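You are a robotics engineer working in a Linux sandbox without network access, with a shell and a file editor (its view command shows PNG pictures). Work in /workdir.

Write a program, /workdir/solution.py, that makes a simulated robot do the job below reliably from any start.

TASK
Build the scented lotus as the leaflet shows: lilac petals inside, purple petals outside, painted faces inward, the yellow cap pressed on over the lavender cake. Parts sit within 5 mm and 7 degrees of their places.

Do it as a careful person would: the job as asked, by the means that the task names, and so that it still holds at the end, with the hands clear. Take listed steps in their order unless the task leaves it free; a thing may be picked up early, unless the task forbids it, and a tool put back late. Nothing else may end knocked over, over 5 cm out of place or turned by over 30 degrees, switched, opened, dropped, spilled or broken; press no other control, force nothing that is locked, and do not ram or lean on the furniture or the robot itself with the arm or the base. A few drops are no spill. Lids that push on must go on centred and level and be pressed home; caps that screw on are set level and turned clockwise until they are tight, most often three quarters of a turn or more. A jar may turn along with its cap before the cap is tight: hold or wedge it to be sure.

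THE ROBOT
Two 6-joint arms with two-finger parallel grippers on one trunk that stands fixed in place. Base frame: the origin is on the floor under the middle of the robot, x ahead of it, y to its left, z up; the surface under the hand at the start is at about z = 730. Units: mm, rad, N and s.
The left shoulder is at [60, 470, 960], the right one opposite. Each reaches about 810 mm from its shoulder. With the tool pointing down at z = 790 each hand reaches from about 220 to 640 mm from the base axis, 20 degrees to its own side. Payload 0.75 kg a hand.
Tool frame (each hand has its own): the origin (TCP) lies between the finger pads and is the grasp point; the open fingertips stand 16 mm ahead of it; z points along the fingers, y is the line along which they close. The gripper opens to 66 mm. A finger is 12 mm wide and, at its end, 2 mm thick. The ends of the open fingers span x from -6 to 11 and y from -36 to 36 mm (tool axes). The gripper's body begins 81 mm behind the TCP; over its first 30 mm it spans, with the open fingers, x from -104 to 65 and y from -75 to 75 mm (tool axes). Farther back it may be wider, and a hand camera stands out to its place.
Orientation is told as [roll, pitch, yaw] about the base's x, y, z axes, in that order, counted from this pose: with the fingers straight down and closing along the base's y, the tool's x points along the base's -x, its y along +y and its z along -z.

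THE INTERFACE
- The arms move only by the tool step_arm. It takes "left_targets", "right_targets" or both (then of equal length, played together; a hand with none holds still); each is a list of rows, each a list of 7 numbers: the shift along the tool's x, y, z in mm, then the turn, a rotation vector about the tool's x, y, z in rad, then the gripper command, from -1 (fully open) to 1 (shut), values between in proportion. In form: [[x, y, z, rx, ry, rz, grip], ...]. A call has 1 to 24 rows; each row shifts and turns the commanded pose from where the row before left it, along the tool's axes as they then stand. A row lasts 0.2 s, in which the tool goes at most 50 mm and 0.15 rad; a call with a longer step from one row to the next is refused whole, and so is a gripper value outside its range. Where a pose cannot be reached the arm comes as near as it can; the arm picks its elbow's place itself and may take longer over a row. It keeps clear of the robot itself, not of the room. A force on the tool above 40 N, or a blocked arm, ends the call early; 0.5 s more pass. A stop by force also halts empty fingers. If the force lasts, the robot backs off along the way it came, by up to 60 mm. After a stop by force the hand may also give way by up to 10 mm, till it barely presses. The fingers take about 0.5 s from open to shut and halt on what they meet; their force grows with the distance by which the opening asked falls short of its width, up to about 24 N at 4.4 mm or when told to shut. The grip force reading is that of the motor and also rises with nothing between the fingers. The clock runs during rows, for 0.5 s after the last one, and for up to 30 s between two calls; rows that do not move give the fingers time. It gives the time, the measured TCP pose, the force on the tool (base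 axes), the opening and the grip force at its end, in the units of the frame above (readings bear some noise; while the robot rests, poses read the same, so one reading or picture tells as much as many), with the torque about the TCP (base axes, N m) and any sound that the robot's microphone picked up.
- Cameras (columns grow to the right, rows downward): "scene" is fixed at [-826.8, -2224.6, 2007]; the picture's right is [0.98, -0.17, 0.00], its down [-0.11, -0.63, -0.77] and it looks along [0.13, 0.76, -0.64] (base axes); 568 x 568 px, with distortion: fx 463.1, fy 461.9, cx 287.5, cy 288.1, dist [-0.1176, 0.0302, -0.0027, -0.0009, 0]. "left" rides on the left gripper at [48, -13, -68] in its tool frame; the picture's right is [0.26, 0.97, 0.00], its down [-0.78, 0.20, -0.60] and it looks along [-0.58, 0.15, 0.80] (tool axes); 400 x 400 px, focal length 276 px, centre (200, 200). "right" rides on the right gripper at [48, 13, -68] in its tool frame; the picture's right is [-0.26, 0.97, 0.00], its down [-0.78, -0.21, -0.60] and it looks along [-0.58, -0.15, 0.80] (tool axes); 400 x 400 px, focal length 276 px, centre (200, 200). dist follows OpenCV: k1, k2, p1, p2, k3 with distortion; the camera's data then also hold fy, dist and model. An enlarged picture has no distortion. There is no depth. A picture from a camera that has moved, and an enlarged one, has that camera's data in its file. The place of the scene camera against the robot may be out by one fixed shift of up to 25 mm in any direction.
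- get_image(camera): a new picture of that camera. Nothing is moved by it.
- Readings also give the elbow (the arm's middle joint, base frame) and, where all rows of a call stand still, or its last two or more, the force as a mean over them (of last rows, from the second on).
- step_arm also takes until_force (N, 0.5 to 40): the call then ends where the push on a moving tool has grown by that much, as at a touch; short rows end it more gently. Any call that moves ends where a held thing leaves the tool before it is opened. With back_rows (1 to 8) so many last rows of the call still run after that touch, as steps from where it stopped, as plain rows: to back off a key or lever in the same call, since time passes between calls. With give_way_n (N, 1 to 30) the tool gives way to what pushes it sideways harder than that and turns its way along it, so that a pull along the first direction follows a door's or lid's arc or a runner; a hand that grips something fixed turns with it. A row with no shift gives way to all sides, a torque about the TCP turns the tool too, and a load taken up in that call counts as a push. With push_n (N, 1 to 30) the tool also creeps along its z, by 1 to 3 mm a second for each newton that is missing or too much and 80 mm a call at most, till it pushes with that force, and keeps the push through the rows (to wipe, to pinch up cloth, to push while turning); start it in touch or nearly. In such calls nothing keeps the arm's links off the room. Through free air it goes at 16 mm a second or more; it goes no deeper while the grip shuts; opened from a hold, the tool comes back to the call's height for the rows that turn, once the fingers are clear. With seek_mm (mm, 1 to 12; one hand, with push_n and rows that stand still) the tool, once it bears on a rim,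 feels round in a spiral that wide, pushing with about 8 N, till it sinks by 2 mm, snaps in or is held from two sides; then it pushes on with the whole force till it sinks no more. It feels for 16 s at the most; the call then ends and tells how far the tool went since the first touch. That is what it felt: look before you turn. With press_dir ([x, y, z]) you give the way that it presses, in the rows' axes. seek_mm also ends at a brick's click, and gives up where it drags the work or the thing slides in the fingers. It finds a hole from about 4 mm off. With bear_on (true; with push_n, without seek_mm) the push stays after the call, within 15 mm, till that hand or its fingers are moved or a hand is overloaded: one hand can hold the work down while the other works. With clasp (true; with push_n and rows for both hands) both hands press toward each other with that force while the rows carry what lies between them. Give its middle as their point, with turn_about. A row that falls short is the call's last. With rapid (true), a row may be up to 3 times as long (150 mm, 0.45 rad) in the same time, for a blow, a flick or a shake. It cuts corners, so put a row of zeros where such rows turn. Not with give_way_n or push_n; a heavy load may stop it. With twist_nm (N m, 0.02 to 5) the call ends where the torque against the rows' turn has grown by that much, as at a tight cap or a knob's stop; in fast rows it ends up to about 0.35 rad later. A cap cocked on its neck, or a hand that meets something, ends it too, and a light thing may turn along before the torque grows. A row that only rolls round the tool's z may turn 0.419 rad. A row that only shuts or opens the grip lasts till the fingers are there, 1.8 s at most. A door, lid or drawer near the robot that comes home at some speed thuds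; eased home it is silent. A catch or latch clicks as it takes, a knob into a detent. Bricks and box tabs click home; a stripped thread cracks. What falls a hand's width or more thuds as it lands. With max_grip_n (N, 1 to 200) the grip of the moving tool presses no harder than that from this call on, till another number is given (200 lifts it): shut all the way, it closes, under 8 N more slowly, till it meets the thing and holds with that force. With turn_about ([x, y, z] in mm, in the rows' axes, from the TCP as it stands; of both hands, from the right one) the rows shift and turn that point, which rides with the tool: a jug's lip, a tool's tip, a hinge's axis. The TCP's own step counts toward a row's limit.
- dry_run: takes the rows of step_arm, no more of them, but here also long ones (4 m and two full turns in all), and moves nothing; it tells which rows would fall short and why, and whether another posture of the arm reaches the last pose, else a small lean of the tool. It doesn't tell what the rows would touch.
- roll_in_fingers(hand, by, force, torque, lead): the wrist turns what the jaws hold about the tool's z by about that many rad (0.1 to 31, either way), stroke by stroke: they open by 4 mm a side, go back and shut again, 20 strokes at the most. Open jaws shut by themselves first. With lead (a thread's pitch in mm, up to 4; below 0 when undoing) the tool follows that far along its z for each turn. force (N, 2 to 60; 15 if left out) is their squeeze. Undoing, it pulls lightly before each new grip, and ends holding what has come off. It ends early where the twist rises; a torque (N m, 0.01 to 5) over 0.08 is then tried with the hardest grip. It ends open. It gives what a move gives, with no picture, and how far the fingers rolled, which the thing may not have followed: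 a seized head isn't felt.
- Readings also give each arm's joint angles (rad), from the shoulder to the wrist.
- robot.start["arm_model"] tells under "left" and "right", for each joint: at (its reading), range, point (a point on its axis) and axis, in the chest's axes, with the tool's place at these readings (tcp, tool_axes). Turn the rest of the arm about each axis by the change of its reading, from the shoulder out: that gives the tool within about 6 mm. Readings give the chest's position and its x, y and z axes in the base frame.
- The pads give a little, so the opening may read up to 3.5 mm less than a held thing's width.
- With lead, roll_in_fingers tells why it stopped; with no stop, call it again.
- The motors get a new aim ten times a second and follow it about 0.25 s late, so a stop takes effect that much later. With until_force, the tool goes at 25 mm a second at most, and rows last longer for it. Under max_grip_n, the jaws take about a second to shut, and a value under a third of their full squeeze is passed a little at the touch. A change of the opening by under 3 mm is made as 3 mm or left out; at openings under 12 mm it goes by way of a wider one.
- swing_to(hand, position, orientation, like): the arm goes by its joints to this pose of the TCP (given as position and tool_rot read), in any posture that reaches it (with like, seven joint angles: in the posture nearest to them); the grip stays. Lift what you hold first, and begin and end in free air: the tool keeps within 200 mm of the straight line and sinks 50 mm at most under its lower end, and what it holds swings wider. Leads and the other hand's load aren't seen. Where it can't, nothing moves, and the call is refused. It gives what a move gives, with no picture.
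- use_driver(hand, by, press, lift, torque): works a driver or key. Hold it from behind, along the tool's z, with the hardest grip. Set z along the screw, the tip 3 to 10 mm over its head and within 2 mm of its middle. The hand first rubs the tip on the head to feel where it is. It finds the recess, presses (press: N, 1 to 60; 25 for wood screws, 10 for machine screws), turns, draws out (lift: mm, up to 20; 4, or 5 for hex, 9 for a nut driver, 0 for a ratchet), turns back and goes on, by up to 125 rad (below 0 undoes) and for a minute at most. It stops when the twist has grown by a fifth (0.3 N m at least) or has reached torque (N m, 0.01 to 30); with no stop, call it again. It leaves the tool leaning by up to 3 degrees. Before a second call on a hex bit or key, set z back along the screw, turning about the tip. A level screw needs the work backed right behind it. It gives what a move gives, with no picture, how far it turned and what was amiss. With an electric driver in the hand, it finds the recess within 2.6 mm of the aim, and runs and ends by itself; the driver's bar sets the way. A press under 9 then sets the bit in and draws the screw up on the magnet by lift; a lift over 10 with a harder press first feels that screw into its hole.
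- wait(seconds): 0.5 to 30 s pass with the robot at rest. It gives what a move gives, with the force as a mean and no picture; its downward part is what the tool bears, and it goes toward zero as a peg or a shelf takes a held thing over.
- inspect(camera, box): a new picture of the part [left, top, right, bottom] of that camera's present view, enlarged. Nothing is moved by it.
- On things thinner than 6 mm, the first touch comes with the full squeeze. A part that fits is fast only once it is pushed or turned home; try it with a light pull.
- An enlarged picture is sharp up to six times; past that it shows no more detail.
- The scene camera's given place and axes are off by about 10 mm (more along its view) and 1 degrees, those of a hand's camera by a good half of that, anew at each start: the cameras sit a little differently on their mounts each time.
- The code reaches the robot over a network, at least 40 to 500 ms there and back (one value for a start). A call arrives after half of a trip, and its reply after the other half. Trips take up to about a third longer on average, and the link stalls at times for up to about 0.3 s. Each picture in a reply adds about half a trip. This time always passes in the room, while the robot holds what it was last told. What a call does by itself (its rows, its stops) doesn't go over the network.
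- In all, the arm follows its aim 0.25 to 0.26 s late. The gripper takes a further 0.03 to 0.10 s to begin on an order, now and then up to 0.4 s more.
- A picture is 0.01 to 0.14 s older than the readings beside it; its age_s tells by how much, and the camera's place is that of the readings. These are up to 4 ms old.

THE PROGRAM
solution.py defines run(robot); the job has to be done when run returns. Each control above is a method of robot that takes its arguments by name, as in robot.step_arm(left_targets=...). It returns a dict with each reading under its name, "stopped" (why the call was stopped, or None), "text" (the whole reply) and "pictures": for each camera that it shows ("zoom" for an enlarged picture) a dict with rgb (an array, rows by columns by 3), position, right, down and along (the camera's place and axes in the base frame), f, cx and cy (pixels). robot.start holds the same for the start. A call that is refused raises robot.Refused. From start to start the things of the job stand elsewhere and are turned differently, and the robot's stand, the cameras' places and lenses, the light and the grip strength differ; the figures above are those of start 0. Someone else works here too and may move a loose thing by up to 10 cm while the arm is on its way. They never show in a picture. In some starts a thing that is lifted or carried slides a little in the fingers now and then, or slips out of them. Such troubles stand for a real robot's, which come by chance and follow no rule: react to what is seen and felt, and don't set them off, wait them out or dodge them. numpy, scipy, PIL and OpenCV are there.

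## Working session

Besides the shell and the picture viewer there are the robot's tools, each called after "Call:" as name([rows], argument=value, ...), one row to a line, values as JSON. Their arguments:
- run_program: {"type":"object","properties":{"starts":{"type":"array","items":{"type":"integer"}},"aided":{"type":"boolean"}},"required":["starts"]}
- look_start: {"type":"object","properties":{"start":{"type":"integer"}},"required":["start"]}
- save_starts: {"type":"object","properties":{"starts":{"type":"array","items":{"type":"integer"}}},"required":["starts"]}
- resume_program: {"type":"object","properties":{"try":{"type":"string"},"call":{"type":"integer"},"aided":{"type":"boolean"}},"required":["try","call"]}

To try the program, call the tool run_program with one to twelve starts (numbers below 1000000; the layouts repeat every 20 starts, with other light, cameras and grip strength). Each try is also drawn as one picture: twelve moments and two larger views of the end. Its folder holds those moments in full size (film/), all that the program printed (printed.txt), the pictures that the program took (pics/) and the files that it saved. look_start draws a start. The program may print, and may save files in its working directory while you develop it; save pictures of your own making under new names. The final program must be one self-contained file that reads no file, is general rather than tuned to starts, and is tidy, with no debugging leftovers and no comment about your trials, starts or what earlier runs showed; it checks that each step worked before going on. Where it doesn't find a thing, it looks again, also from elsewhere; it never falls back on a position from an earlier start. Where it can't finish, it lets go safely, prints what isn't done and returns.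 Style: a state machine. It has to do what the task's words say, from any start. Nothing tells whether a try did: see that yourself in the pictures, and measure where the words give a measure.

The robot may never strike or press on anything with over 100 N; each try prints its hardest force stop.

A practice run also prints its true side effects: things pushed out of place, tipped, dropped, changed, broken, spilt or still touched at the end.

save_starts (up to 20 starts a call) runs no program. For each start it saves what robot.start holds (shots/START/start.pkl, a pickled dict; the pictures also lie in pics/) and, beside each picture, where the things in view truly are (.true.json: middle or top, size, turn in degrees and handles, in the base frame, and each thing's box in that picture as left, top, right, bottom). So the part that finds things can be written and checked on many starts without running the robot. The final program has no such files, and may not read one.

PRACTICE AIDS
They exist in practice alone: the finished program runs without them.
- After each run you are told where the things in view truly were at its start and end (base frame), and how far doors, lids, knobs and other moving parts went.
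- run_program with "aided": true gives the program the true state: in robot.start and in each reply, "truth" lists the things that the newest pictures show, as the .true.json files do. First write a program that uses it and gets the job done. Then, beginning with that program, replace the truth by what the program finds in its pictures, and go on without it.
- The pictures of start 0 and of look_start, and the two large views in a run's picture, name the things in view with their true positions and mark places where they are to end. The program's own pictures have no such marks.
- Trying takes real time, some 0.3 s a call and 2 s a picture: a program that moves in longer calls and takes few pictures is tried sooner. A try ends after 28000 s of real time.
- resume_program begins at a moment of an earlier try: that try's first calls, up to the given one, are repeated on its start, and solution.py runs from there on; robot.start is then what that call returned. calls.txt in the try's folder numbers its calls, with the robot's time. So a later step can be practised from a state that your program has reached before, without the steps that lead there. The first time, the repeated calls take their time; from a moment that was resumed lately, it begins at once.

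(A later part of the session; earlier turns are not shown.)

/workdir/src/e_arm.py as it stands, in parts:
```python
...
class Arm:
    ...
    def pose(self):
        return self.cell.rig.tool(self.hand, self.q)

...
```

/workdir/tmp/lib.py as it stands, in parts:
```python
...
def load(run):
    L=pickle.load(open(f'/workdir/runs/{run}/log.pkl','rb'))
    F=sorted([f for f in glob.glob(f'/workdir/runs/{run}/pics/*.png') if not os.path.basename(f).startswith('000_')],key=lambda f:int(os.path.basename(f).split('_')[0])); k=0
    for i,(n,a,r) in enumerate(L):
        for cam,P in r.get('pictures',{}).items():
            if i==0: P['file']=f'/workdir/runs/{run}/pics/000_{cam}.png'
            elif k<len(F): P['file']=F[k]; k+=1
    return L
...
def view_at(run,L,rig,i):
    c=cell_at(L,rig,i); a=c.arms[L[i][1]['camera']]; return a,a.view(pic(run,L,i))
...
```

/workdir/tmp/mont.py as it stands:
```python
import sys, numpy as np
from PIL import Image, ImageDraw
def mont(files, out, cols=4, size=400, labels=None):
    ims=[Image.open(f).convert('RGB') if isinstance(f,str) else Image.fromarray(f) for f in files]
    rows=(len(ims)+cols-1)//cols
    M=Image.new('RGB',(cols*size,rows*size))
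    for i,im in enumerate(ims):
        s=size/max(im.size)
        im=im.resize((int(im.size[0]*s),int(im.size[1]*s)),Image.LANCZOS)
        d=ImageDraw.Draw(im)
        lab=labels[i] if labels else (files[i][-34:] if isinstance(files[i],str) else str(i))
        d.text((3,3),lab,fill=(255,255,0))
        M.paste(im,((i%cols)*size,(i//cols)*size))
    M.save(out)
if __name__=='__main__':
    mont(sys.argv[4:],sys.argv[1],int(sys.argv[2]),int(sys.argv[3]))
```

```bash
cd /workdir && cat src/c_parts.py src/d_rig.py
```

```text
# ------------------------------------------------- shapes of hand and parts

OUT, IN, UP = (1, 0), (-1, 0), (0, 1)


class Fingers:
    """The fingers at a given opening, in the tool frame."""

    def __init__(self, opening):
        self.opening = opening

    def corners(self, side, back):
        """The cross-section of one finger so far behind its tip."""
        return np.array([[x, side * (self.opening / 2 + y), 16 - back]
                         for x in (-1.52 - 0.35 * back, 8.37 + 0.19 * back) for y in (0.093 * back, 1.56 + 0.45 * back)])

    def edges(self, eye):
        rows = []
        for side in (1, -1):
            tip, root = self.corners(side, 0), self.corners(side, 34)
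            rows += [segment(tip[3], root[3], 20, bright=side * Y + Z), segment(tip[0], root[0], 16, bright=-side * Y),
                     segment(tip[0], tip[2], 6, bright=Z), segment(tip[2], tip[3], 2, bright=Z, trim=0.4)]
        return np.vstack(rows)

    def boxes(self, hand):
        """Boxes that enclose fingers, rail, body, bracket, camera and wrist: low and high corners."""
        y = MOUNT[hand][1, 3]
        boxes = [([-32, -75, -102], [25, 75, -76]), ([-40, -38, -175], [35, 38, -95]),
                 ([-111, -24, -140], [-35, 24, -90]), ([30, y - 15, -100], [66, y + 15, -56]),
                 ([-35, -42, -232], [35, 42, -175])]
        for side in (1, -1):
            for near, far in ((0, 8), (8, 18), (18, 30), (30, 44), (44, 60), (60, 92)):
                corners = np.vstack([self.corners(side, near), self.corners(side, min(far, 64))])
                bulge = 10 * X * (far > 50)
                boxes.append((np.r_[corners.min(0)[:2], 16 - far] - bulge / 2, corners.max(0) + bulge))
        return np.array(boxes, float)


class Base:
    """The lotus base: origin in the middle of its underside, x towards an inner socket."""

    RADIUS, FLOOR, RING_TOP = 92.0, 24.7, 34.6
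    HALF_SOCKET = np.array([5.87, 14.89])

    def __init__(self):
        self.sockets = [turn(Z, rad(36 * k)) @ (shift(76.95, 0, 46.42) @ turn(Y, rad(32)) if k % 2 else
                                                shift(41.81, 0, 49.0) @ turn(Y, rad(12))) for k in range(10)]
        bevel, mouth = (0.7, 0.7), (-0.8, 0.6)
        self.all_edges = np.vstack([moved(s, self._socket_edges(s)) for s in self.sockets] + [
            circle(25.28, self.RING_TOP, UP, OUT, bright=IN), circle(23.27, self.RING_TOP, UP, mouth, bright=OUT),
            circle(21.29, self.RING_TOP - 2.14, mouth, mouth, bright=OUT), circle(25.54, self.FLOOR, OUT, UP, CREASE, OUT),
            circle(self.RADIUS, 4.5, OUT, OUT, count=140), circle(self.RADIUS, 19.34, OUT, bevel, count=140),
            circle(88.18, self.FLOOR, UP, bevel, count=140)])
        block = np.array([[x, y, z] for x in (-6, 6) for y in (-15, -5, 5, 15) for z in (0, -10, -20)])
        self.socket_points = [apply(s, block) for s in self.sockets]
        self.disc_points = np.vstack([circle(r, z, UP, UP, count=int(r * 0.6))[:, :3] for r, z in (
            (92, 8), (90, 22), (78, self.FLOOR), (66, self.FLOOR), (54, self.FLOOR), (24, self.RING_TOP))])

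    def _socket_edges(self, socket):
        def down_to_floor(point):
            return point - Z * (apply(socket, point)[2] - self.FLOOR) / socket[2, 2]

        rows = []
        for out in (X, -X, Y, -Y):
            along, count = np.cross(Z, out), 8 if out[0] else 3
            chamfer = 0.47 * Z - 0.88 * out

            def side(half, z):
                return [np.r_[((out + k * along)[:2] * half), z] for k in (-1, 1)]

            wall = side(self.HALF_SOCKET, -4)
            feet = [down_to_floor(p) for p in wall]
            rows += [segment(*side([5.52, 14.44], 0), count, (Z, out), bright=-out, trim=1.8),
                     segment(*side([3.79, 12.81], 0), count, (Z, chamfer), bright=out),
                     segment(*side([2.31, 11.25], -2.05), count, (chamfer, chamfer), SUNKEN, out),
                     segment(*feet, count, (out, socket[2, :3]), CREASE)]
            if out[0]:
                rows += [segment(wall[0], feet[0], 7, (out, -along)), segment(wall[1], feet[1], 7, (out, along))]
        return np.vstack(rows)

    def hides(self, points, eye, skip=0.3):
        half = self.HALF_SOCKET - 0.3
        return np.any([behind_box(points, eye, s, np.r_[-half, -45], np.r_[half, -0.3], skip) for s in self.sockets], 0)

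    def edges(self, eye):
        edges = facing(self.all_edges, eye)
        return edges[~self.hides(edges[:, :3], eye, np.where(edges[:, 15] == SUNKEN, 6.0, 0.3))]


class Petal:
    """A flat petal: origin at the end of its foot, z along it, the painted face towards -x."""

    FOOT, HALF_THICK = 24.0, 2.0

    def __init__(self, name, length, half_widths):
        self.name, self.length = name, length
        self.heights = np.r_[0, 1.2, np.linspace(self.FOOT, length, len(half_widths))]
        self.widths = np.r_[9.8, 11, half_widths]
        side = np.c_[0 * self.widths, self.widths, self.heights]
        ring = np.vstack([side, side[::-1] * [1, -1, 1], side[:1]])
        rows = []
        for a, b in zip(ring, ring[1:]):
            out, size = unit(np.cross(b - a, X)), np.linalg.norm(b - a)
            if size > 3:
                count = int(size / (1.2 if max(a[2], b[2]) <= self.FOOT else 3))
                rows += [segment(a + face, b + face, count, (unit(face), out), trim=0.3) for face in (2 * X, -2 * X)]
        rows += [segment(p - 2 * X, p + 2 * X, 6, (Y * np.sign(p[1]), -Z), trim=0.5) for p in ring[[1, -3]]]
        self.all_edges = np.vstack(rows)
        self.points = np.array([[0, k * self.half_width(z), z] for z in np.linspace(0, length, 16) for k in (-1, -0.5, 0, 0.5, 1)])

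    def half_width(self, z):
        return np.interp(z, self.heights, self.widths, -9, -9)

    def hides(self, points, eye, margin=0.0):
        way = eye - points
        across = np.where(np.abs(way[:, :1]) < 1e-6, 1e-6, way[:, :1])
        limits = np.clip((np.array([-1, 1]) * (self.HALF_THICK + margin) - points[:, :1]) / across, 0, 1)
        probes = points + np.linspace(limits[:, :1], limits[:, 1:], 9) * way
        return (np.abs(probes[..., 1]) < self.half_width(probes[..., 2]) + margin).any(0) & (np.ptp(limits, axis=1) > 0)

    def edges(self, eye):
        sight = unit(eye - self.all_edges[:, :3])
        edges = self.all_edges[np.maximum((self.all_edges[:, 9:12] * sight).sum(1), (self.all_edges[:, 12:15] * sight).sum(1)) > 0.01]
        return edges[~self.hides(edges[:, :3], eye, -0.25)]


class Round:
    """An upright round part: origin in the middle of its underside. The wall is given as (radius, height)."""

    def __init__(self, name, wall, rims):
        self.name, self.rims = name, np.vstack(rims)
        wall = np.array(wall, float)
        self.radius, self.length = wall.max(0)
        normals = unit(np.gradient(wall, axis=0))[:, ::-1] * [1, -1]
        out = circle(1, 0, NONE[:2], NONE[:2], count=48)[:, :3]
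        self.skin = np.concatenate([m[:, :1, None] * out + m[:, 1:, None] * Z for m in (wall, normals)], 2)
        self.points = self.skin[np.linspace(0, len(wall) - 1, 3).astype(int), ::4, :3].reshape(-1, 3)

    def hides(self, points, eye, margin=0.0):
        way = eye - points
        limits = np.clip((np.array([-margin, self.length + margin]) - points[:, 2:]) / (way[:, 2:] + 1e-9), 0, 1)
        probes = points + np.linspace(limits[:, :1], limits[:, 1:], 12) * way
        return (np.hypot(probes[..., 0], probes[..., 1]) < self.radius + margin).any(0) & (np.ptp(limits, axis=1) > 0)

    def edges(self, eye):
        front = (self.skin[..., 3:] * (eye - self.skin[..., :3])).sum(2, keepdims=True)
        field = np.concatenate([self.skin, front], 2)
        contour = []
        for a, b in ((field, np.roll(field, 1, 1)), (field[1:], field[:-1])):
            crossing = a[..., 6] * b[..., 6] < 0
            a, b = a[crossing], b[crossing]
            contour.append(a + (b - a) * a[:, 6:] / (a[:, 6:] - b[:, 6:]))
        contour = np.vstack(contour)
        tangents = unit(np.cross(contour[:, 3:6], eye - contour[:, :3]))
        return np.vstack([facing(self.rims, eye), np.c_[contour[:, :3], tangents, np.zeros((len(contour), 10))]])


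def straight_wall(radius, top):
    return [(radius, z) for z in np.arange(1, top, 1.5)] + [(radius, top)]


BASE = Base()
CUP = Round("scent cup", straight_wall(21, 17) + [(19.6, 26)], [
    circle(16.5, 26, UP, UP, bright=OUT, count=60), circle(19.4, 25.8, UP, OUT, bright=IN, count=60), circle(21, 0, OUT, OUT)])
CAKE = Round("lavender cake", straight_wall(15, 30), [circle(15, 30, UP, OUT, count=60), circle(15, 0, OUT, OUT, count=60)])
CAP = Round("yellow cap", straight_wall(23.5, 20) + [(23.5 * np.cos(a), 21 + 9 * np.sin(a)) for a in np.linspace(0, 1.4, 12)],
            [circle(23.5, 0, OUT, OUT, count=80), circle(23.5, 21, OUT, OUT, bright=UP, count=60)])
LILAC = Petal("lilac petal", 134.0, [11, 13, 15.4, 17.5, 19.6, 20.4, 20.7, 19.9, 18.2, 15.5, 11.3, 6.8, 0.8])
PURPLE = Petal("purple petal", 164.0, [11, 15.6, 20, 23, 24.8, 26.1, 26.1, 24.9, 22.4, 18.8, 14, 8.5, 0.8])


# ------------------------------------------------------------- calibration

class Rig:
    """Estimates how the arms and cameras truly stand, from sightings of the fingers and the base.

    Per hand: six joint offsets, the sag of four joints under weight, and the camera's place on its mount."""

    SPREAD = np.r_[[0.03] * 6, [0.008] * 4, 5, 4, 6, [0.008] * 3]
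    JOINT_NOISE = 0.0011

    def __init__(self, level):
        self.state = {hand: np.zeros(16) for hand in HANDS}
        self.level = self.first_level = level
        self.mounts = {}
        self.places = []
        self.sightings = []

    @staticmethod
    def _bends(hand, q):
        moment = hand_moment(hand, q)
        sag = np.diag([0, np.sin(q[1] + UPPER_BEND), np.sin(q[1] + q[2]), moment[3], moment[4], 0])
        return np.hstack([np.eye(6), sag[:, 1:5]])

    def true_joints(self, hand, q):
        return q + self._bends(hand, q) @ self.state[hand][:10]

    def read_joints(self, hand, true):
        q = 2 * true - self.true_joints(hand, true)
        return q + true - self.true_joints(hand, q)

    def tool(self, hand, q):
        return forward(hand, self.true_joints(hand, q))

    def mount(self, hand):
        return nudge(MOUNT[hand], self.state[hand][10:])

    def base(self, index=-1):
        x, y, yaw = self.places[index]
        return shift(x, y, self.level) @ turn(Z, yaw)

    def add_mount(self, hand, mount, info):
        self.mounts[hand] = mount, info
        self.solve()

    def new_place(self, pose):
        self.places.append(np.r_[pose[:2, 3], heading(pose[:, 0])])

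    def add_sighting(self, hand, q, base_in_camera, covariance):
        self.sightings.append((hand, q, len(self.places) - 1, base_in_camera, covariance))
        self.solve()

    def sighting_terms(self, hand, q, place, base_in_camera, covariance):
        """Misfit of one sighting, its change with the hand's 16 numbers, and its covariance."""
        true = self.true_joints(hand, q)
        tool = forward(hand, true)
        camera = tool @ self.mount(hand)
        seen = camera @ base_in_camera
        by_joint = jacobian(hand, true, seen[:3, 3])
        R = tool[:3, :3]
        by_mount = np.block([[R, -skew(seen[:3, 3] - camera[:3, 3]) @ R], [np.zeros((3, 3)), R]])
        return (gap(self.base(place), seen), np.hstack([by_joint @ self._bends(hand, q), by_mount]),
                covariance + self.JOINT_NOISE ** 2 * by_joint @ by_joint.T)

    def solve(self):
        size = 33 + 3 * len(self.places)
        columns = {"left": np.arange(16), "right": np.arange(16, 32)}
        for _ in range(2):
            prior = np.r_[self.SPREAD, self.SPREAD, 2.0, [1e3] * (size - 33)] ** -2.0
            now = np.r_[self.state["left"], self.state["right"], self.level - self.first_level, np.zeros(size - 33)]
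            info, push = np.diag(prior), -prior * now
            for hand, (mount, weight) in self.mounts.items():
                cells = columns[hand][10:]
                info[np.ix_(cells, cells)] += weight
                push[cells] += weight @ gap(self.mount(hand), mount)
            for sighting in self.sightings:
                misfit, rows, covariance = self.sighting_terms(*sighting)
                first = 33 + 3 * sighting[2]
                cells = np.r_[columns[sighting[0]], 32, first:first + 3]
                rows = np.hstack([rows, -np.eye(6)[:, [2, 0, 1, 5]]])
                weight = np.linalg.inv(covariance)
                weight = weight / (1 + misfit @ weight @ misfit / 60 * (sighting is not self.sightings[-1]))
                info[np.ix_(cells, cells)] += rows.T @ weight @ rows
                push[cells] -= rows.T @ weight @ misfit
            step = np.linalg.solve(info, push)
            for hand in HANDS:
                self.state[hand] = self.state[hand] + step[columns[hand]]
            self.level += step[32]
            self.places = [place + step[33 + 3 * i:36 + 3 * i] for i, place in enumerate(self.places)]
```

```bash
cd /workdir && cat src/e_arm.py src/f_cell.py
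```

```text
# ------------------------------------------------------------------ motion

class Setback(Exception):
    """A step did not work; the state machine decides what to do about it."""


def box_distances(points, boxes):
    outside = np.maximum(np.maximum(boxes[:, 0] - points[:, None], points[:, None] - boxes[:, 1]), 0)
    return np.sqrt((outside ** 2).sum(2))


def box_corners(boxes):
    picks = np.array([[i, j, k] for i in (0, 1) for j in (0, 1) for k in (0, 1)])
    return boxes[:, picks, np.arange(3)]


class Arm:
    """One arm, moved in calibrated coordinates, with its friction and droop led by the command."""

    def __init__(self, cell, hand):
        self.cell, self.hand = cell, hand
        self.command = self.q
        self.grip = -1.0
        self.trim = np.zeros((2, 6))
        self.load = None

    @property
    def other(self):
        return self.cell.arms[HANDS[self.hand == "left"]]

    @property
    def q(self):
        return np.array(self.cell.reading[self.hand + "_joint angles"])[[0, 1, 3, 4, 5, 6]]

    @property
    def opening(self):
        return self.cell.reading[self.hand + "_grip_width"]

    @property
    def pose(self):
        return self.cell.rig.tool(self.hand, self.q)

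    @property
    def camera(self):
        return self.pose @ self.cell.rig.mount(self.hand)

    def joints_for(self, pose):
        true = backward(self.hand, pose)
        if true is None:
            return None
        q = self.cell.rig.read_joints(self.hand, true)
        return q if (q > JOINT_MIN).all() and (q < JOINT_MAX).all() else None

    # ----- room

    def outline(self, q):
        """Points on the hand, the forearm and what the hand holds."""
        tool, _, origins = chain(self.hand, self.cell.rig.true_joints(self.hand, q))
        corners = box_corners(Fingers(self.opening).boxes(self.hand))
        points = np.vstack([corners.reshape(-1, 3), corners.mean(1)] + ([] if self.load is None else [self.load]))
        forearm = np.linspace(origins[2], origins[3], 8)[:, None] + 30 * np.vstack([np.eye(3), -np.eye(3)])
        return np.vstack([apply(tool, points), forearm.reshape(-1, 3)])

    def room(self, ignore=(), opening=None, alone=False):
        """A function that tells how much free room the arm has at given joint angles."""
        points = self.cell.obstacles(ignore)
        neighbour = self.other.outline(self.other.q)[:0 if alone else None]
        slack = np.r_[np.zeros(len(points)), np.full(len(neighbour), 25.0)]
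        points = np.vstack([points, neighbour])
        boxes = Fingers(self.opening if opening is None else opening).boxes(self.hand)
        corners = box_corners(boxes).reshape(-1, 3)
        carried = np.zeros((0, 3)) if self.load is None else self.load

        def at(q):
            tool, _, origins = chain(self.hand, self.cell.rig.true_joints(self.hand, q))
            local = apply(inverse(tool), points)
            near = np.linalg.norm(local + 60 * Z, axis=1) < 250
            gaps = [60.0, apply(tool, np.vstack([corners, carried]))[:, 2].min() - self.cell.rig.level - self.cell.unseen + 6]
            if near.any():
                gaps.append((box_distances(local[near], boxes).min(1) - slack[near]).min())
                if len(carried):
                    gaps.append((np.linalg.norm(local[near, None] - carried, axis=2).min(1) - slack[near]).min() - 4)
            link = origins[3] - origins[2]
            share = np.clip((points - origins[2]) @ link / (link @ link), 0, 1)
            gaps.append((np.linalg.norm(points - origins[2] - share[:, None] * link, axis=1) - slack).min(initial=99) - 35)
            return min(gaps)
        return at

    # ----- rows

    def _lead(self, q):
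        """How far the command must lead each joint for it to move down (first row) or up."""
        lever, upper = hand_moment(self.hand, q), np.sin(q[1] + UPPER_BEND)
        down = np.array([-2.7, -26.5 - 27 * upper, -16, -6, -4.3, -3.5]) + lever * [0, -5, 2.4, -6, -7.2, 0]
        up = np.array([2.9, 2.5 - 9 * upper, -0.5, 6, 4.5, 4]) + lever * [0, -2.5, 4, -4, -4, 0]
        return np.array([down, up]) / 1000 + self.trim

    def send(self, commands, **options):
        """Plays commanded joint angles, one a row."""
        poses = [forward(self.hand, q) for q in [self.command, *commands]]
        rows = [[*map(float, gap(np.eye(4), inverse(a) @ b)), self.grip] for a, b in zip(poses, poses[1:])]
        for first in range(0, len(rows), 24):
            reply = self.cell.call("step_arm", **{self.hand + "_targets": rows[first:first + 24]}, **options)
            if reply["stopped"] or any("out of reach" in key for key in reply):
                self.anchor()
                raise Setback(f"the {self.hand} arm was stopped: {reply['stopped'] or 'out of reach'}")
        self.command = commands[-1]

    def anchor(self):
        """Makes the commanded pose known by setting it to where the arm stands."""
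        self.command = self.q + self._lead(self.q).mean(0)
        pose = forward(self.hand, self.command)
        angles = Rotation.from_matrix((pose @ DOWN)[:3, :3]).as_euler("xyz")
        self.cell.call("swing_to", hand=self.hand, position=pose[:3, 3].tolist(), orientation=angles.tolist(),
                       like=np.insert(self.command, 2, 0).tolist())

    def follow(self, path, learn=False):
        path = [self.q, *path]
        lead, sense, commands = self.command - path[0], np.zeros(6), []
        for i, (a, b) in enumerate(zip(path, path[1:])):
            ahead = path[min(i + 4, len(path) - 1)] - path[max(0, min(i, len(path) - 5))]
            sense = np.where(np.abs(ahead) > 0.0007, np.sign(ahead), sense)
            down, up = self._lead(b)
            lead = np.where(sense > 0, up, np.where(sense < 0, down, np.clip(lead, down, up)))
            commands += [a + lead, b + lead][i > 0:]
        self.send(commands + commands[-1:])
        if learn:
            self.trim += 0.15 * np.array([sense < 0, sense > 0]) * np.clip(path[-1] - self.q, -0.01, 0.01)

    def between(self, a, b, step=36.0):
        """Joint angles from a to b, so close that the tool goes at most one step from each to the next."""
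        poses = [forward(self.hand, q) for q in np.linspace(a, b, 7)]
        moves = np.array([gap(p, q) for p, q in zip(poses, poses[1:])])
        count = int(6 * max(np.linalg.norm(moves[:, :3], axis=1).max(), 330 * np.linalg.norm(moves[:, 3:], axis=1).max()) / step) + 1
        return list(np.linspace(a, b, count + 1)[1:])

    def line(self, start, goal, step):
        """Joint angles along a straight line between two tool poses; None if part of it is out of reach."""
        move = gap(start, goal)
        count = int(max(np.linalg.norm(move[:3]), 250 * np.linalg.norm(move[3:])) / step) + 1
        path = [self.joints_for(nudge(start, move * k / count)) for k in range(1, count + 1)]
        return None if any(q is None for q in path) else path

    def slide(self, goal, step=12.0):
        path = self.line(self.pose, goal, step)
        if path is None:
            raise Setback(f"the {self.hand} arm cannot reach along its line")
        self.follow(path)

    def settle(self, goal, point=(0, 0, 0), tolerance=(1.0, 1.0, 1.5), tries=4):
        """Nudges the tool until a point that rides with it is where the goal puts it (tolerance in tool axes)."""
        target = self.joints_for(goal)
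        if target is None:
            raise Setback(f"the {self.hand} arm cannot reach its goal")
        for _ in range(tries):
            error = inverse(goal) @ self.pose
            if (np.abs(apply(error, np.array(point)) - point) < tolerance).all() and np.abs(target - self.q).max() < 0.014:
                return
            move = np.where(np.abs(target - self.q) > 0.0012, target - self.q, 0)
            self.follow(self.between(self.q, self.q + move / 2, 8) + self.between(self.q + move / 2, self.q + move, 8), True)

    def route(self, goal, ignore=()):
        """A path to the goal that keeps clear of everything known, rising on the way if it must."""
        room, start = self.room(ignore), self.q
        ends = [(self.cell.rig.tool(self.hand, q), q, room(q) - 2) for q in (start, goal)]

        def clear(q):
            tool = self.cell.rig.tool(self.hand, q)
            return room(q) >= min(22, *(free + 0.1 * np.linalg.norm(gap(tool, pose) * [1, 1, 1, 150, 150, 150]) for pose, _, free in ends))

        def raised(pose, q):
            straight = [self.joints_for(p) for p in (lifted(pose, 70), pose @ shift(0, 0, -70), lifted(pose, 150))]
            folded = [np.clip(q + np.array([0, -1, -0.2, 0, 1.2, 0]) * a, JOINT_MIN, JOINT_MAX) for a in (0.3, 0.6)]
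            return [[]] + [[v] for v in straight + folded if v is not None] + [[v, folded[1]] for v in straight[:2] if v is not None]

        options = [[start, *a, *b[::-1], goal] for a in raised(*ends[0][:2]) for b in raised(*ends[1][:2])]
        options.sort(key=lambda stops: np.abs(np.diff(stops, axis=0)).dot([3, 3, 2, 1, 1, 0.3]).sum())
        checked = {}
        for stops in options:
            for a, b in zip(stops, stops[1:]):
                key = a.tobytes() + b.tobytes()
                if key not in checked:
                    checked[key] = all(clear(q) for q in self.between(a, b, 16))
                if not checked[key]:
                    break
            else:
                return [q for a, b in zip(stops, stops[1:]) for q in self.between(a, b)]
        return None

    def go(self, goal, ignore=()):
        path = self.route(goal, ignore)
        if path is None:
            raise Setback(f"the {self.hand} arm finds no free way")
        steps = [self.q, *path]
        eased = [0.6 * steps[0] + 0.4 * steps[1], *path[:-1], 0.5 * (steps[-2] + goal), 0.15 * steps[-2] + 0.85 * goal, goal]
        self.follow(eased)

    def set_opening(self, width, **options):
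        self.grip = float(np.clip(1 - width / 33.0, -1, 1))
        self.send([self.command] * 3, **options)

    # ----- looking

    def view_joints(self, target, azimuth, elevation, distance, room, pixel=(200, 115)):
        """The easiest free posture in which the camera sees the target from the given side."""
        sight = -direction(azimuth, elevation)
        mount = self.cell.rig.mount(self.hand)
        ray = mount[:3, :3] @ unit(np.array([pixel[0] - 200, pixel[1] - 200, 276.0]))
        normal = np.cross(ray, sight)
        aimed = rotation(unit(normal) * np.arctan2(np.linalg.norm(normal), ray @ sight))
        options = []
        for roll in np.arange(0, 2 * np.pi, 0.2):
            R = rotation(sight * roll) @ aimed
            q = self.joints_for(frame(R, target - sight * distance - R @ mount[:3, 3]))
            if q is not None and q[2] > 0.5 and q[4] > 0.35:
                options.append((0.5 * abs(q[3]) + 0.25 * np.abs(q - self.q).sum() + 2 * R[2, 2], q))
        return next((q for _, q in sorted(options, key=lambda o: o[0]) if room(q) > 25), None)

    def face(self, target, sides):
        """Goes to the first of the sides (azimuth, elevation, distance) that can be had."""
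        room = self.room()
        for side in sides:
            q = self.view_joints(target, *side, room)
            if q is not None and self.route(q) is not None:
                self.go(q)
                return True
        return False

    def view(self, picture):
        view = View(picture, self.camera)
        fingers, tool = Fingers(self.opening), self.pose
        for side in (1, -1):
            view.cover(apply(tool, np.vstack([fingers.corners(side, 0), fingers.corners(side, 62)])), int(1 + view.f / 140))
        return view

    def look(self):
        return self.view(self.cell.robot.get_image(camera=self.hand)["pictures"][self.hand])

    def zoom(self, points, margin=12):
        """An enlarged view of the points."""
        local = apply(inverse(self.camera), points)
        pixels = np.clip(local[:, :2] / np.maximum(local[:, 2:], 1) * 276 + 200, 0, 400)
        size = int(np.clip(np.ptp(pixels, axis=0).max() + 2 * margin, 67, 400))
        corner = np.clip((pixels.min(0) + pixels.max(0) - size) / 2, 0, 400 - size).astype(int)
        box = [*corner.tolist(), *(corner + size).tolist()]
        return self.view(self.cell.robot.inspect(camera=self.hand, box=box)["pictures"]["zoom"])


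# -------------------------------------------------------- the robot's world

class Cell:
    """The link to the robot, the calibration and what is known of the things."""

    def __init__(self, robot):
        self.robot, self.reading = robot, robot.start
        self.rig = Rig(TABLE + 9)
        self.things = {}
        self.unseen = 165.0
        self.arms = {hand: Arm(self, hand) for hand in HANDS}

    def call(self, control, **arguments):
        try:
            self.reading = getattr(self.robot, control)(**arguments)
        except self.robot.Refused as refusal:
            raise Setback(f"{control} was refused: {refusal}")
        return self.reading

    def obstacles(self, ignore=()):
        return np.vstack([np.zeros((0, 3))] + [points for name, points in self.things.items() if name not in ignore])


TABLE = 730.0


def calibrate_mount(arm, picture):
    """Finds the camera's true place on the hand from the fingers in its picture."""
    view, fingers = View(picture, MOUNT[arm.hand]), Fingers(arm.opening)
    edges = fingers.edges(None)
    _, _, normals, side = image_normals(view, edges)
    outward = 3 * normals * side[:, None]
    shifts = np.mgrid[-18:19, -12:13, -18:19:2].reshape(3, -1).T
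    pixels = view.project(edges[None, ::2, :3] + shifts[:, None])
    shade = cv2.GaussianBlur(np.log(view.channels[..., 0] + 15), (0, 0), 1.0)
    score = np.clip(sample(shade, pixels + outward[::2]) - sample(shade, pixels - outward[::2]), -0.3, 0.5).mean(1)
    fit = Fit([view], fingers, shift(*shifts[score.argmax()]), [6] * 3 + [0.008] * 3, [1, 0.7, 0.5, 0.3, 0.2])
    if fit.match < 0.6:
        return False
    mount = inverse(fit.pose) @ MOUNT[arm.hand]
    carry = np.block([[np.eye(3), skew(mount[:3, 3])], [np.zeros((3, 3)), np.eye(3)]])
    covariance = np.linalg.inv(fit.info + 1e-6 * np.eye(6)) + np.diag([0.15] * 3 + [0.002] * 3) ** 2
    arm.cell.rig.add_mount(arm.hand, mount, carry.T @ np.linalg.inv(covariance) @ carry)
    return True


def greenness(view):
    r, g, b = np.moveaxis(cv2.GaussianBlur(view.rgb, (0, 0), 1.2), 2, 0) + 4
    return np.clip((g / np.maximum(r, b) - 1.08) / 0.12, 0, 1)


def spot_base(views, level):
    """The middle of a green disc of the base's size, and how well it shows."""
    grid = np.mgrid[100:900:5, -500:500:5].transpose(1, 2, 0)
    points = np.dstack([grid, np.full(grid.shape[:2], level + BASE.FLOOR)])
    votes = sum(view.shows(points) * (2 * sample(greenness(view), view.project(points)) - 1) for view in views)
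    radius = 5 * np.hypot(*np.mgrid[-25:26, -25:26])
    kernel = np.where(radius < BASE.RADIUS, 1.0, -0.5 * (radius < 125)) / (radius < BASE.RADIUS).sum()
    score = cv2.filter2D(np.clip(votes, -1, 1), -1, kernel, borderType=cv2.BORDER_CONSTANT)
    score -= cv2.filter2D(np.clip(votes, -1, 0), -1, np.minimum(kernel, 0), borderType=cv2.BORDER_CONSTANT) * 0.7
    best = np.unravel_index(score.argmax(), score.shape)
    return np.r_[grid[best], level], score[best]


def base_outline(pose):
    return apply(pose, np.vstack([circle(BASE.RADIUS, z, (0, 0), (0, 0), count=12)[:, :3] for z in (0, 45)]))


def about_eye(view, pose, slide, swing):
    """Covariance of a thing's seeming pose when the camera's own place and aim are unsure."""
    carry = np.block([[np.eye(3), -skew(pose[:3, 3] - view.eye)], [np.zeros((3, 3)), np.eye(3)]])
    return carry @ np.diag([slide ** 2] * 3 + [swing ** 2] * 3) @ carry.T


def search_base(view, level, hidden=None):
    """The base's pose in one picture, with nothing known beforehand."""
    centre, score = spot_base([view], level)
    if score < 0.35:
        return None
    spread = about_eye(view, shift(*centre), 15, 0.05) + np.diag([0, 0, 0, 0, 0, 0.01])
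    fits = [Fit([view], BASE, shift(*centre) @ turn(Z, rad(a)), spread, [7, 5, 4, 3, 2, 1.5, 1], hidden) for a in range(0, 72, 12)]
    return max(fits, key=lambda fit: fit.match)


def record_base(arm, view, fit, moved_since):
    rig = arm.cell.rig
    if moved_since:
        rig.new_place(fit.pose)
    covariance = np.linalg.inv(fit.info + 1e-6 * np.eye(6)) + np.diag([0.2] * 3 + [0.0015] * 3) ** 2
    rig.add_sighting(arm.hand, arm.q, inverse(view.pose) @ fit.pose, covariance)
```

```bash
cd /workdir && cat src/x_dbg.py dev/common.py dev/e6.py dev/e7.py tmp/lib.py; ls runs runs/009_start1 runs/009_start1/pics
```

```text
import pickle as _pk, time as _tm
class Recorder:
    def __init__(s,r): s.r=r; s.start=r.start; s.Refused=r.Refused; s.log=[('start',{},s.strip(r.start))]
    def strip(s,x):
        x=dict(x)
        if 'pictures' in x: x['pictures']={k:{a:b for a,b in v.items() if a!='rgb'} for k,v in x['pictures'].items()}
        return x
    def __getattr__(s,n):
        def f(**k):
            try: x=getattr(s.r,n)(**k)
            except s.Refused as e: s.log.append((n,k,{'refused':str(e)})); raise
            s.log.append((n,k,s.strip(x))); return x
        return f
NOTES=[]
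def note(rec,*a): NOTES.append((len(rec.log)-1,)+a)
np.set_printoptions(precision=2,suppress=True,linewidth=200)
def survey(c,rec):
    for h,a in c.arms.items():
        if not calibrate_mount(a,rec.start['pictures'][h]): print('mount fail',h)
    centre,_=spot_base([a.view(rec.start['pictures'][h]) for h,a in c.arms.items()],739)
    for a in c.arms.values(): a.anchor()
    first=True
    for h,a in c.arms.items():
        az=heading(SHOULDER[h]-centre); home=a.q
        for k,(da,el,d) in enumerate(((0,68,300),(45,55,340),(-40,60,320))):
            ok=a.face(centre+25*Z,[(az+rad(da*f),rad(el+e),d+dd) for f in(1,.7,.4) for e,dd in((0,0),(-8,30),(-14,60))])
            if not ok: print('no view',h,k); continue
            v=a.look()
            if k==0:
                fit=search_base(v,c.rig.level); pose=fit.pose
                if not first:
                    yaw=c.rig.places[-1][2]; pose=pose@turn(Z,rad(72)*round((yaw-heading(pose[:,0]))/rad(72)))
            else:
                g=c.rig.base(); fit=Fit([v],BASE,g,about_eye(v,g,10,.04),[6,5,4,3,2,1.5,1]); pose=fit.pose
            z=a.zoom(base_outline(pose)); f2=Fit([z],BASE,pose,about_eye(z,pose,10,.04),[1.5,1,.7,.5,.35])
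            note(rec,'base',h,a.q,inverse(z.pose)@f2.pose,f2.info)
            record_base(a,z,f2,first); first=False; centre=c.rig.base()[:3,3]
            if k==2: print(h,k,round(fit.match,2),round(f2.match,2),c.rig.places[-1]*[1,1,57.3],round(c.rig.level,1))
        a.go(a.joints_for(shift(270,-SIDE[h]*260,1090)@DOWN))

def petal_points(L,W):
    return np.array([[0,y*W/2*min(1,2.2*(L-z)/L+.05,.5+z/80),z] for z in np.linspace(0,L,15) for y in(-1,-.5,0,.5,1)])
def from_truth(c,rec):
    T={}
    for n,k,r in rec.log:
        for x in r.get('truth',[]): T.setdefault((x['name'],tuple(np.round(np.array(x['centre'])/15))),x)
    b=[x for x in T.values() if 'base' in x['name']][0]['centre']; off=np.array([b[0]-465,b[1]-30,0]); P={}
    for i in range(5):
        P['lilac%d'%i]=shift(*(off+[308+60*i,255+37*i,743])); P['purple%d'%i]=shift(*(off+[301+60*i,-195-37*i,743]))
    for n,p in P.items(): c.things[n]=apply(p,petal_points(*((134,43) if 'lilac' in n else (164,54))))
    c.things['base']=base_outline(c.rig.base()); c.unseen=0
    return P
def grip_frame(height,phi,flip):
    return shift(0,0,height)@turn(Z,flip*np.pi/2)@DOWN@turn(Y,phi)@shift(-3.5,0,-8)
def sight(a,c,rec,moved=True):
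    g=c.rig.base(); v=a.look(); fit=Fit([v],BASE,g,about_eye(v,g,4,.01)+np.diag([9,9,0,0,0,.002]),[4,3,2,1.5,1,.7])
    z=a.zoom(base_outline(fit.pose)); f2=Fit([z],BASE,fit.pose,about_eye(z,g,4,.01),[1,.7,.5,.35])
    note(rec,'base',a.hand,a.q,inverse(z.pose)@f2.pose,f2.info)
    print(' sight',a.hand,round(fit.match,2),round(f2.match,2),gap(g,f2.pose)*[1,1,1,57,57,57]); record_base(a,z,f2,moved)
def run(robot):
    rec=Recorder(robot); c=Cell(rec)
    try:
        survey(c,rec); P=from_truth(c,rec)
        for h,name,L,W,phi,k in(('left','lilac0',134,43,0,4),('right','purple0',164,54,rad(8),7)):
            a=c.arms[h]; o=a.other
            k=min(range(k%2,10,2),key=lambda j:abs(wrap(heading((c.rig.base()@BASE.sockets[j])[:,0])-rad(36*k))))
            G=grip_frame(L-70,phi,1); T=P[name]@G
            a.go(a.joints_for(lifted(T,100))); a.look(); a.set_opening(24)
            a.slide(T); a.settle(T); a.look(); a.set_opening(0); print('grip',a.opening,c.reading[h+'_grasp_force'])
            H=inverse(a.pose)@P[name]; a.load=apply(H,petal_points(L,W)); del c.things[name]
            a.slide(lifted(a.pose,45),5); print('lift',a.opening,c.reading[h+'_wrist_force']); a.look()
            foot=apply(H,np.array([[0,y,z] for y in(-16,16) for z in(0,35)]))
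            a.zoom(apply(a.pose,foot)); note(rec,'own',h,a.q,H)
            for yaw in(0,180):
                S=shift(400,-SIDE[h]*40,850)@turn(Z,rad(yaw+SIDE[h]*-50))
                q=a.joints_for(S@inverse(H))
                if q is None: print('no show',yaw); continue
                a.go(q)
                for da,el in((0,15),(-SIDE[h]*40,30)):
                    if not o.face(apply(S,L/2*Z),[(rad(180+SIDE[h]*-50+da),rad(el+e),d) for e in(0,10,20) for d in(250,290)]): print('no face'); continue
                    o.look()
                    for z0,z1 in((0,L),(0,45)):
                        o.zoom(apply(a.pose@H,np.array([[0,y,z] for y in(-W/2,W/2) for z in(z0,z1)]))); note(rec,'show',o.hand,o.camera,a.pose@H)
                if yaw==0: o.go(o.joints_for(shift(270,-SIDE[o.hand]*260,1090)@DOWN))
            o.go(o.joints_for(shift(270,-SIDE[o.hand]*260,1090)@DOWN))
            at=lambda z: c.rig.base()@BASE.sockets[k]@shift(0,0,z)@inverse(H)
            a.go(a.joints_for(at(30))); sight(a,c,rec,False); a.slide(at(4),6); a.settle(at(4),H[:3,3]); sight(a,c,rec,False); a.settle(at(4),H[:3,3],(.6,.6,1.5))
            m=(c.rig.base()@BASE.sockets[k])[:3,3]
            print('obs',o.face(m,[(rad(190 if h=='left' else 175),rad(e),d) for e in(25,35,45) for d in(260,320)]))
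            cube=m+np.array([[x,y,z] for x in(-25,25) for y in(-25,25) for z in(-20,30)])
            a.zoom(apply(a.pose,foot)); o.zoom(cube)
            for z in (-2,-8,-14,-20,-26,-32,-38,-44,-50):
                q=a.joints_for(at(z)); a.follow(a.between(a.q,q,4))
                e=inverse(c.rig.base()@BASE.sockets[k])@a.pose@H; S=(c.rig.base()@BASE.sockets[k])[:3,:3]
                F=S.T@c.reading[h+'_wrist_force']; print(z,e[:3,3],rotation_vector(e[:3,:3])*57,'F',F,a.opening,[c.reading[x] for x in c.reading if 'sound' in x]); note(rec,'push',h,a.q,a.command)
                if z in(-8,-26,-38): o.zoom(cube)
                if e[2,3]-z>16: break
            o.zoom(cube); a.slide(a.pose@shift(0,0,-.3)); a.set_opening(14); a.load=None; a.slide(a.pose@H@shift(0,0,95)@inverse(H)); a.set_opening(66)
            o.look(); c.things[name]=apply(c.rig.base()@BASE.sockets[k]@shift(0,0,-28),petal_points(L,W))
            for x in(a,o): x.go(x.joints_for(shift(270,-SIDE[x.hand]*260,1090)@DOWN))
    except Setback as e: print('SETBACK',e); import traceback; traceback.print_exc()
    finally:
        _pk.dump(rec.log,open('log.pkl','wb')); _pk.dump((NOTES,c.rig.__dict__),open('notes.pkl','wb'))
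def run(robot):
    rec=Recorder(robot); c=Cell(rec)
    try:
        survey(c,rec); C=c.rig.base()[:3,3]
        for h,a in c.arms.items():
            s=-SIDE[h]
            for tgt,az,el,d in ((C+[-30,s*270,30],200,72,430),(C+[-20,s*300,40],150,55,420),(C+[10,s*260,40],215,50,400)):
                ok=a.face(tgt,[(s*rad(az),rad(el-e),d-dd) for e in(0,6,12) for dd in(0,40,80)])
                if ok: a.look(); note(rec,'over',h)
                else: print('no overview',h,az)
            a.go(a.joints_for(shift(270,-SIDE[h]*260,1090)@DOWN))
    except Setback as e: print('SETBACK',e); import traceback; traceback.print_exc()
    finally:
        _pk.dump(rec.log,open('log.pkl','wb')); _pk.dump((NOTES,c.rig.__dict__),open('notes.pkl','wb'))
import pickle,sys,glob,json,os
sys.path.insert(0,'/workdir/tmp')
from mont import mont
for n in sorted(glob.glob('/workdir/src/[a-w]_*.py')): exec(compile(open(n).read(),n,'exec'))
np.set_printoptions(precision=2,suppress=True,linewidth=200)
def load(run):
    L=pickle.load(open(f'/workdir/runs/{run}/log.pkl','rb'))
    F=sorted([f for f in glob.glob(f'/workdir/runs/{run}/pics/*.png') if not os.path.basename(f).startswith('000_')],key=lambda f:int(os.path.basename(f).split('_')[0])); k=0
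    for i,(n,a,r) in enumerate(L):
        for cam,P in r.get('pictures',{}).items():
            if i==0: P['file']=f'/workdir/runs/{run}/pics/000_{cam}.png'
            elif k<len(F): P['file']=F[k]; k+=1
    return L
def pic(run,L,i,cam=None):
    P=L[i][2]['pictures']; cam=cam or list(P)[0]; P=dict(P[cam])
    P['rgb']=cv2.imread(P['file'])[...,::-1].copy(); return P
def draw(view,items,z=2,gain=1.3):
    im=cv2.resize(np.clip(view.rgb*gain,0,255).astype(np.uint8),None,fx=z,fy=z,interpolation=cv2.INTER_CUBIC)
    for k,(model,pose) in enumerate(items):
        P=apply(pose,model if isinstance(model,np.ndarray) else model.edges(apply(inverse(pose),view.eye))[:,:3])
        for u in (view.project(P)+.5)*z-.5:
            if abs(u).max()<5000: cv2.circle(im,tuple((u*16).astype(int)),20,[(255,0,0),(0,255,255),(255,255,0)][k%3],-1,cv2.LINE_AA,4)
    return im
class FakeRobot:
    class Refused(Exception): pass
    def __init__(s,start): s.start=start
def truths(s):
    out={}
    for f in glob.glob(f'/workdir/shots/{s}/pics/*.true.json'):
        d=json.load(open(f)); d=d if isinstance(d,list) else d.get('things',d)
        for x in d: out[(x['name'],tuple(x.get('centre',x.get('top',()))))]=x
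    return list(out.values())
def reading_at(L,i):
    while 'left_position' not in L[i][2]: i-=1
    return L[i][2]
def cell_at(L,rig,i):
    c=Cell(FakeRobot(reading_at(L,i))); c.rig.__dict__.update(rig); return c
def idx(L,num):
    return [i for i,(n,a,r) in enumerate(L) if i and any(int(os.path.basename(P['file']).split('_')[0])==num for P in r.get('pictures',{}).values())][0]
def view_at(run,L,rig,i):
    c=cell_at(L,rig,i); a=c.arms[L[i][1]['camera']]; return a,a.view(pic(run,L,i))
def p6(T): return np.r_[T[:3,3],rotation_vector(T[:3,:3])*57.3]
runs:
002_start1
003_start0
004_start0
005_start0
006_start0
006_start1
006_start26
007_start0
008_start0
009_start1
009_start14
009_start15
009_start17

runs/009_start1:
calls.txt
film
film.png
log.pkl
notes.pkl
pics
printed.txt
solution.py

runs/009_start1/pics:
000_left.json
000_left.png
000_right.json
000_right.png
000_scene.json
000_scene.png
005_left.json
005_left.png
006_zoom.json
006_zoom.png
012_left.json
012_left.png
013_zoom.json
013_zoom.png
018_left.json
018_left.png
019_zoom.json
019_zoom.png
025_right.json
025_right.png
026_zoom.json
026_zoom.png
029_right.json
029_right.png
030_zoom.json
030_zoom.png
033_right.json
033_right.png
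034_zoom.json
034_zoom.png
038_left.json
038_left.png
040_left.json
040_left.png
043_left.json
043_left.png
047_right.json
047_right.png
049_right.json
049_right.png
052_right.json
052_right.png
```

```bash
cd /workdir && cat > tmp/o1.py <<'E'
exec(open('/workdir/tmp/lib.py').read())
ims=[]
for s in (1,14,15,17):
    run=f'009_start{s}'; L=load(run); N,rig=pickle.load(open(f'runs/{run}/notes.pkl','rb'))
    row=[]
    for n in N:
        if n[1]=='over':
            a,v=view_at(run,L,rig,n[0]); row.append(v.rgb.astype(np.uint8)); print(s,n[2],v.eye,v.pose[:3,2])
    while len(row)<6: row.append(row[0]*0)
    ims.append(row)
cv2.imwrite('tmp/o_left.png',np.vstack([np.hstack(r[:3]) for r in ims])[...,::-1])
cv2.imwrite('tmp/o_right.png',np.vstack([np.hstack(r[3:]) for r in ims])[...,::-1])
E
python3 tmp/o1.py; cat tmp/mont.py; ls shots/0 shots/0/pics; python3 -c "
import json;print(json.dumps(json.load(open('shots/0/pics/000_scene.true.json')))[:3000])"
```

```text
1 left [ 307.8   257.97 1179.75] [ 0.5   0.26 -0.83]
1 left [ 236.06  455.21 1124.47] [ 0.65 -0.43 -0.62]
1 left [ 263.74  144.65 1088.55] [ 0.68  0.5  -0.54]
1 right [ 310.07 -189.96 1182.12] [ 0.52 -0.23 -0.82]
1 right [ 235.93 -386.59 1124.14] [ 0.67  0.41 -0.62]
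1 right [ 263.22  -79.93 1087.36] [ 0.66 -0.52 -0.54]
14 left [ 406.43  257.47 1178.92] [ 0.48  0.29 -0.83]
14 left [ 333.17  452.88 1123.52] [ 0.68 -0.39 -0.62]
14 left [ 361.4   145.63 1085.99] [ 0.65  0.53 -0.54]
14 right [ 407.01 -191.39 1178.92] [ 0.49 -0.27 -0.83]
14 right [ 334.07 -388.91 1123.16] [ 0.67  0.41 -0.62]
14 right [ 361.65  -79.5  1086.07] [ 0.66 -0.51 -0.54]
15 left [ 305.3   251.61 1180.27] [ 0.51  0.25 -0.82]
15 left [ 231.59  448.64 1125.24] [ 0.69 -0.39 -0.61]
15 left [ 258.66  140.07 1086.97] [ 0.68  0.49 -0.54]
15 right [ 304.37 -195.91 1180.6 ] [ 0.54 -0.19 -0.82]
15 right [ 230.98 -391.92 1125.64] [ 0.7   0.37 -0.62]
15 right [ 258.99  -84.21 1088.17] [ 0.7  -0.47 -0.54]
17 left [ 350.53  357.45 1179.14] [ 0.47  0.31 -0.83]
17 left [ 276.86  554.12 1125.44] [ 0.71 -0.34 -0.62]
17 left [ 306.11  244.2  1089.2 ] [ 0.71  0.44 -0.55]
17 right [ 349.24  -91.1  1180.02] [ 0.46 -0.31 -0.83]
17 right [ 276.91 -286.65 1124.4 ] [ 0.71  0.35 -0.61]
17 right [ 304.74   21.51 1087.25] [ 0.63 -0.55 -0.55]
import sys, numpy as np
from PIL import Image, ImageDraw
def mont(files, out, cols=4, size=400, labels=None):
    ims=[Image.open(f).convert('RGB') if isinstance(f,str) else Image.fromarray(f) for f in files]
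    rows=(len(ims)+cols-1)//cols
    M=Image.new('RGB',(cols*size,rows*size))
    for i,im in enumerate(ims):
        s=size/max(im.size)
        im=im.resize((int(im.size[0]*s),int(im.size[1]*s)),Image.LANCZOS)
        d=ImageDraw.Draw(im)
        lab=labels[i] if labels else (files[i][-34:] if isinstance(files[i],str) else str(i))
        d.text((3,3),lab,fill=(255,255,0))
        M.paste(im,((i%cols)*size,(i//cols)*size))
    M.save(out)
if __name__=='__main__':
    mont(sys.argv[4:],sys.argv[1],int(sys.argv[2]),int(sys.argv[3]))
shots/0:
pics
start.pkl

shots/0/pics:
000_left.json
000_left.png
000_left.true.json
000_right.json
000_right.png
000_right.true.json
000_scene.json
000_scene.png
000_scene.true.json
{"time_s": 0.0, "things": [{"name": "scent cup", "centre": [455.0, 189.0, 752.0], "size": [42.0, 42.0, 26.0], "yaw": 164.0, "tilt": 0, "foot_top_z": [739.0, 765.0], "box": [418, 164, 425, 170]}, {"name": "lavender cake", "centre": [514.0, 219.0, 754.0], "size": [30.0, 30.0, 30.0], "yaw": 73.0, "tilt": 0, "foot_top_z": [739.0, 769.0], "box": [426, 161, 431, 168]}, {"name": "lilac petal", "centre": [308.0, 255.0, 810.0], "size": [43.0, 4.0, 134.0], "yaw": -90.0, "tilt": 2, "foot_top_z": [743.0, 877.0], "box": [394, 145, 399, 165]}, {"name": "lilac petal", "centre": [368.0, 292.0, 810.0], "size": [43.0, 4.0, 134.0], "yaw": -90.0, "tilt": 2, "foot_top_z": [743.0, 877.0], "box": [401, 143, 406, 161]}, {"name": "lilac petal", "centre": [428.0, 329.0, 810.0], "size": [43.0, 4.0, 134.0], "yaw": -90.0, "tilt": 2, "foot_top_z": [743.0, 877.0], "box": [408, 139, 412, 158]}, {"name": "lilac petal", "centre": [488.0, 366.0, 810.0], "size": [43.0, 4.0, 134.0], "yaw": -90.0, "tilt": 2, "foot_top_z": [743.0, 877.0]}, {"name": "lilac petal", "centre": [548.0, 403.0, 810.0], "size":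 [43.0, 4.0, 134.0], "yaw": -90.0, "tilt": 2, "foot_top_z": [743.0, 877.0], "box": [421, 138, 426, 152]}, {"name": "purple petal", "centre": [301.0, -195.0, 825.0], "size": [54.0, 4.0, 164.0], "yaw": -90.0, "tilt": 3, "foot_top_z": [743.0, 907.0], "box": [424, 174, 430, 199]}, {"name": "purple petal", "centre": [361.0, -232.0, 825.0], "size": [54.0, 4.0, 164.0], "yaw": -90.0, "tilt": 3, "foot_top_z": [743.0, 907.0], "box": [436, 176, 444, 202]}, {"name": "purple petal", "centre": [421.0, -269.0, 825.0], "size": [54.0, 4.0, 164.0], "yaw": -90.0, "tilt": 3, "foot_top_z": [743.0, 907.0], "box": [450, 178, 457, 204]}, {"name": "purple petal", "centre": [481.0, -306.0, 825.0], "size": [54.0, 4.0, 164.0], "yaw": -90.0, "tilt": 3, "foot_top_z": [743.0, 907.0], "box": [463, 180, 470, 207]}, {"name": "purple petal", "centre": [541.0, -343.0, 825.0], "size": [54.0, 4.0, 164.0], "yaw": -90.0, "tilt": 3, "foot_top_z": [743.0, 907.0], "box": [477, 183, 485, 210]}, {"name": "flower heart cap", "centre": [329.0, -321.0, 754.0], "size": [47.0, 47.0, 30.0], "yaw": -47.0, "tilt": 0, "foot_top_z": [739.0, 769.0], "box": [434, 206, 444, 215]}, {"name": "lotus base", "centre": [465.0, 30.0, 764.0], "size": [184.0, 184.0, 50.0], "yaw": -90.0, "tilt": 0, "foot_top_z": [739.0, 789.0], "box": [419, 168, 451, 188]}, {"name": "grey craft board", "centre": [430.0, 30.0, 744.0], "size": [820.0, 340.0, 29.0], "yaw": -90.0, "tilt": 0, "foot_top_z": [730.0, 759.0], "box": [378, 151, 490, 222]}]}
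```

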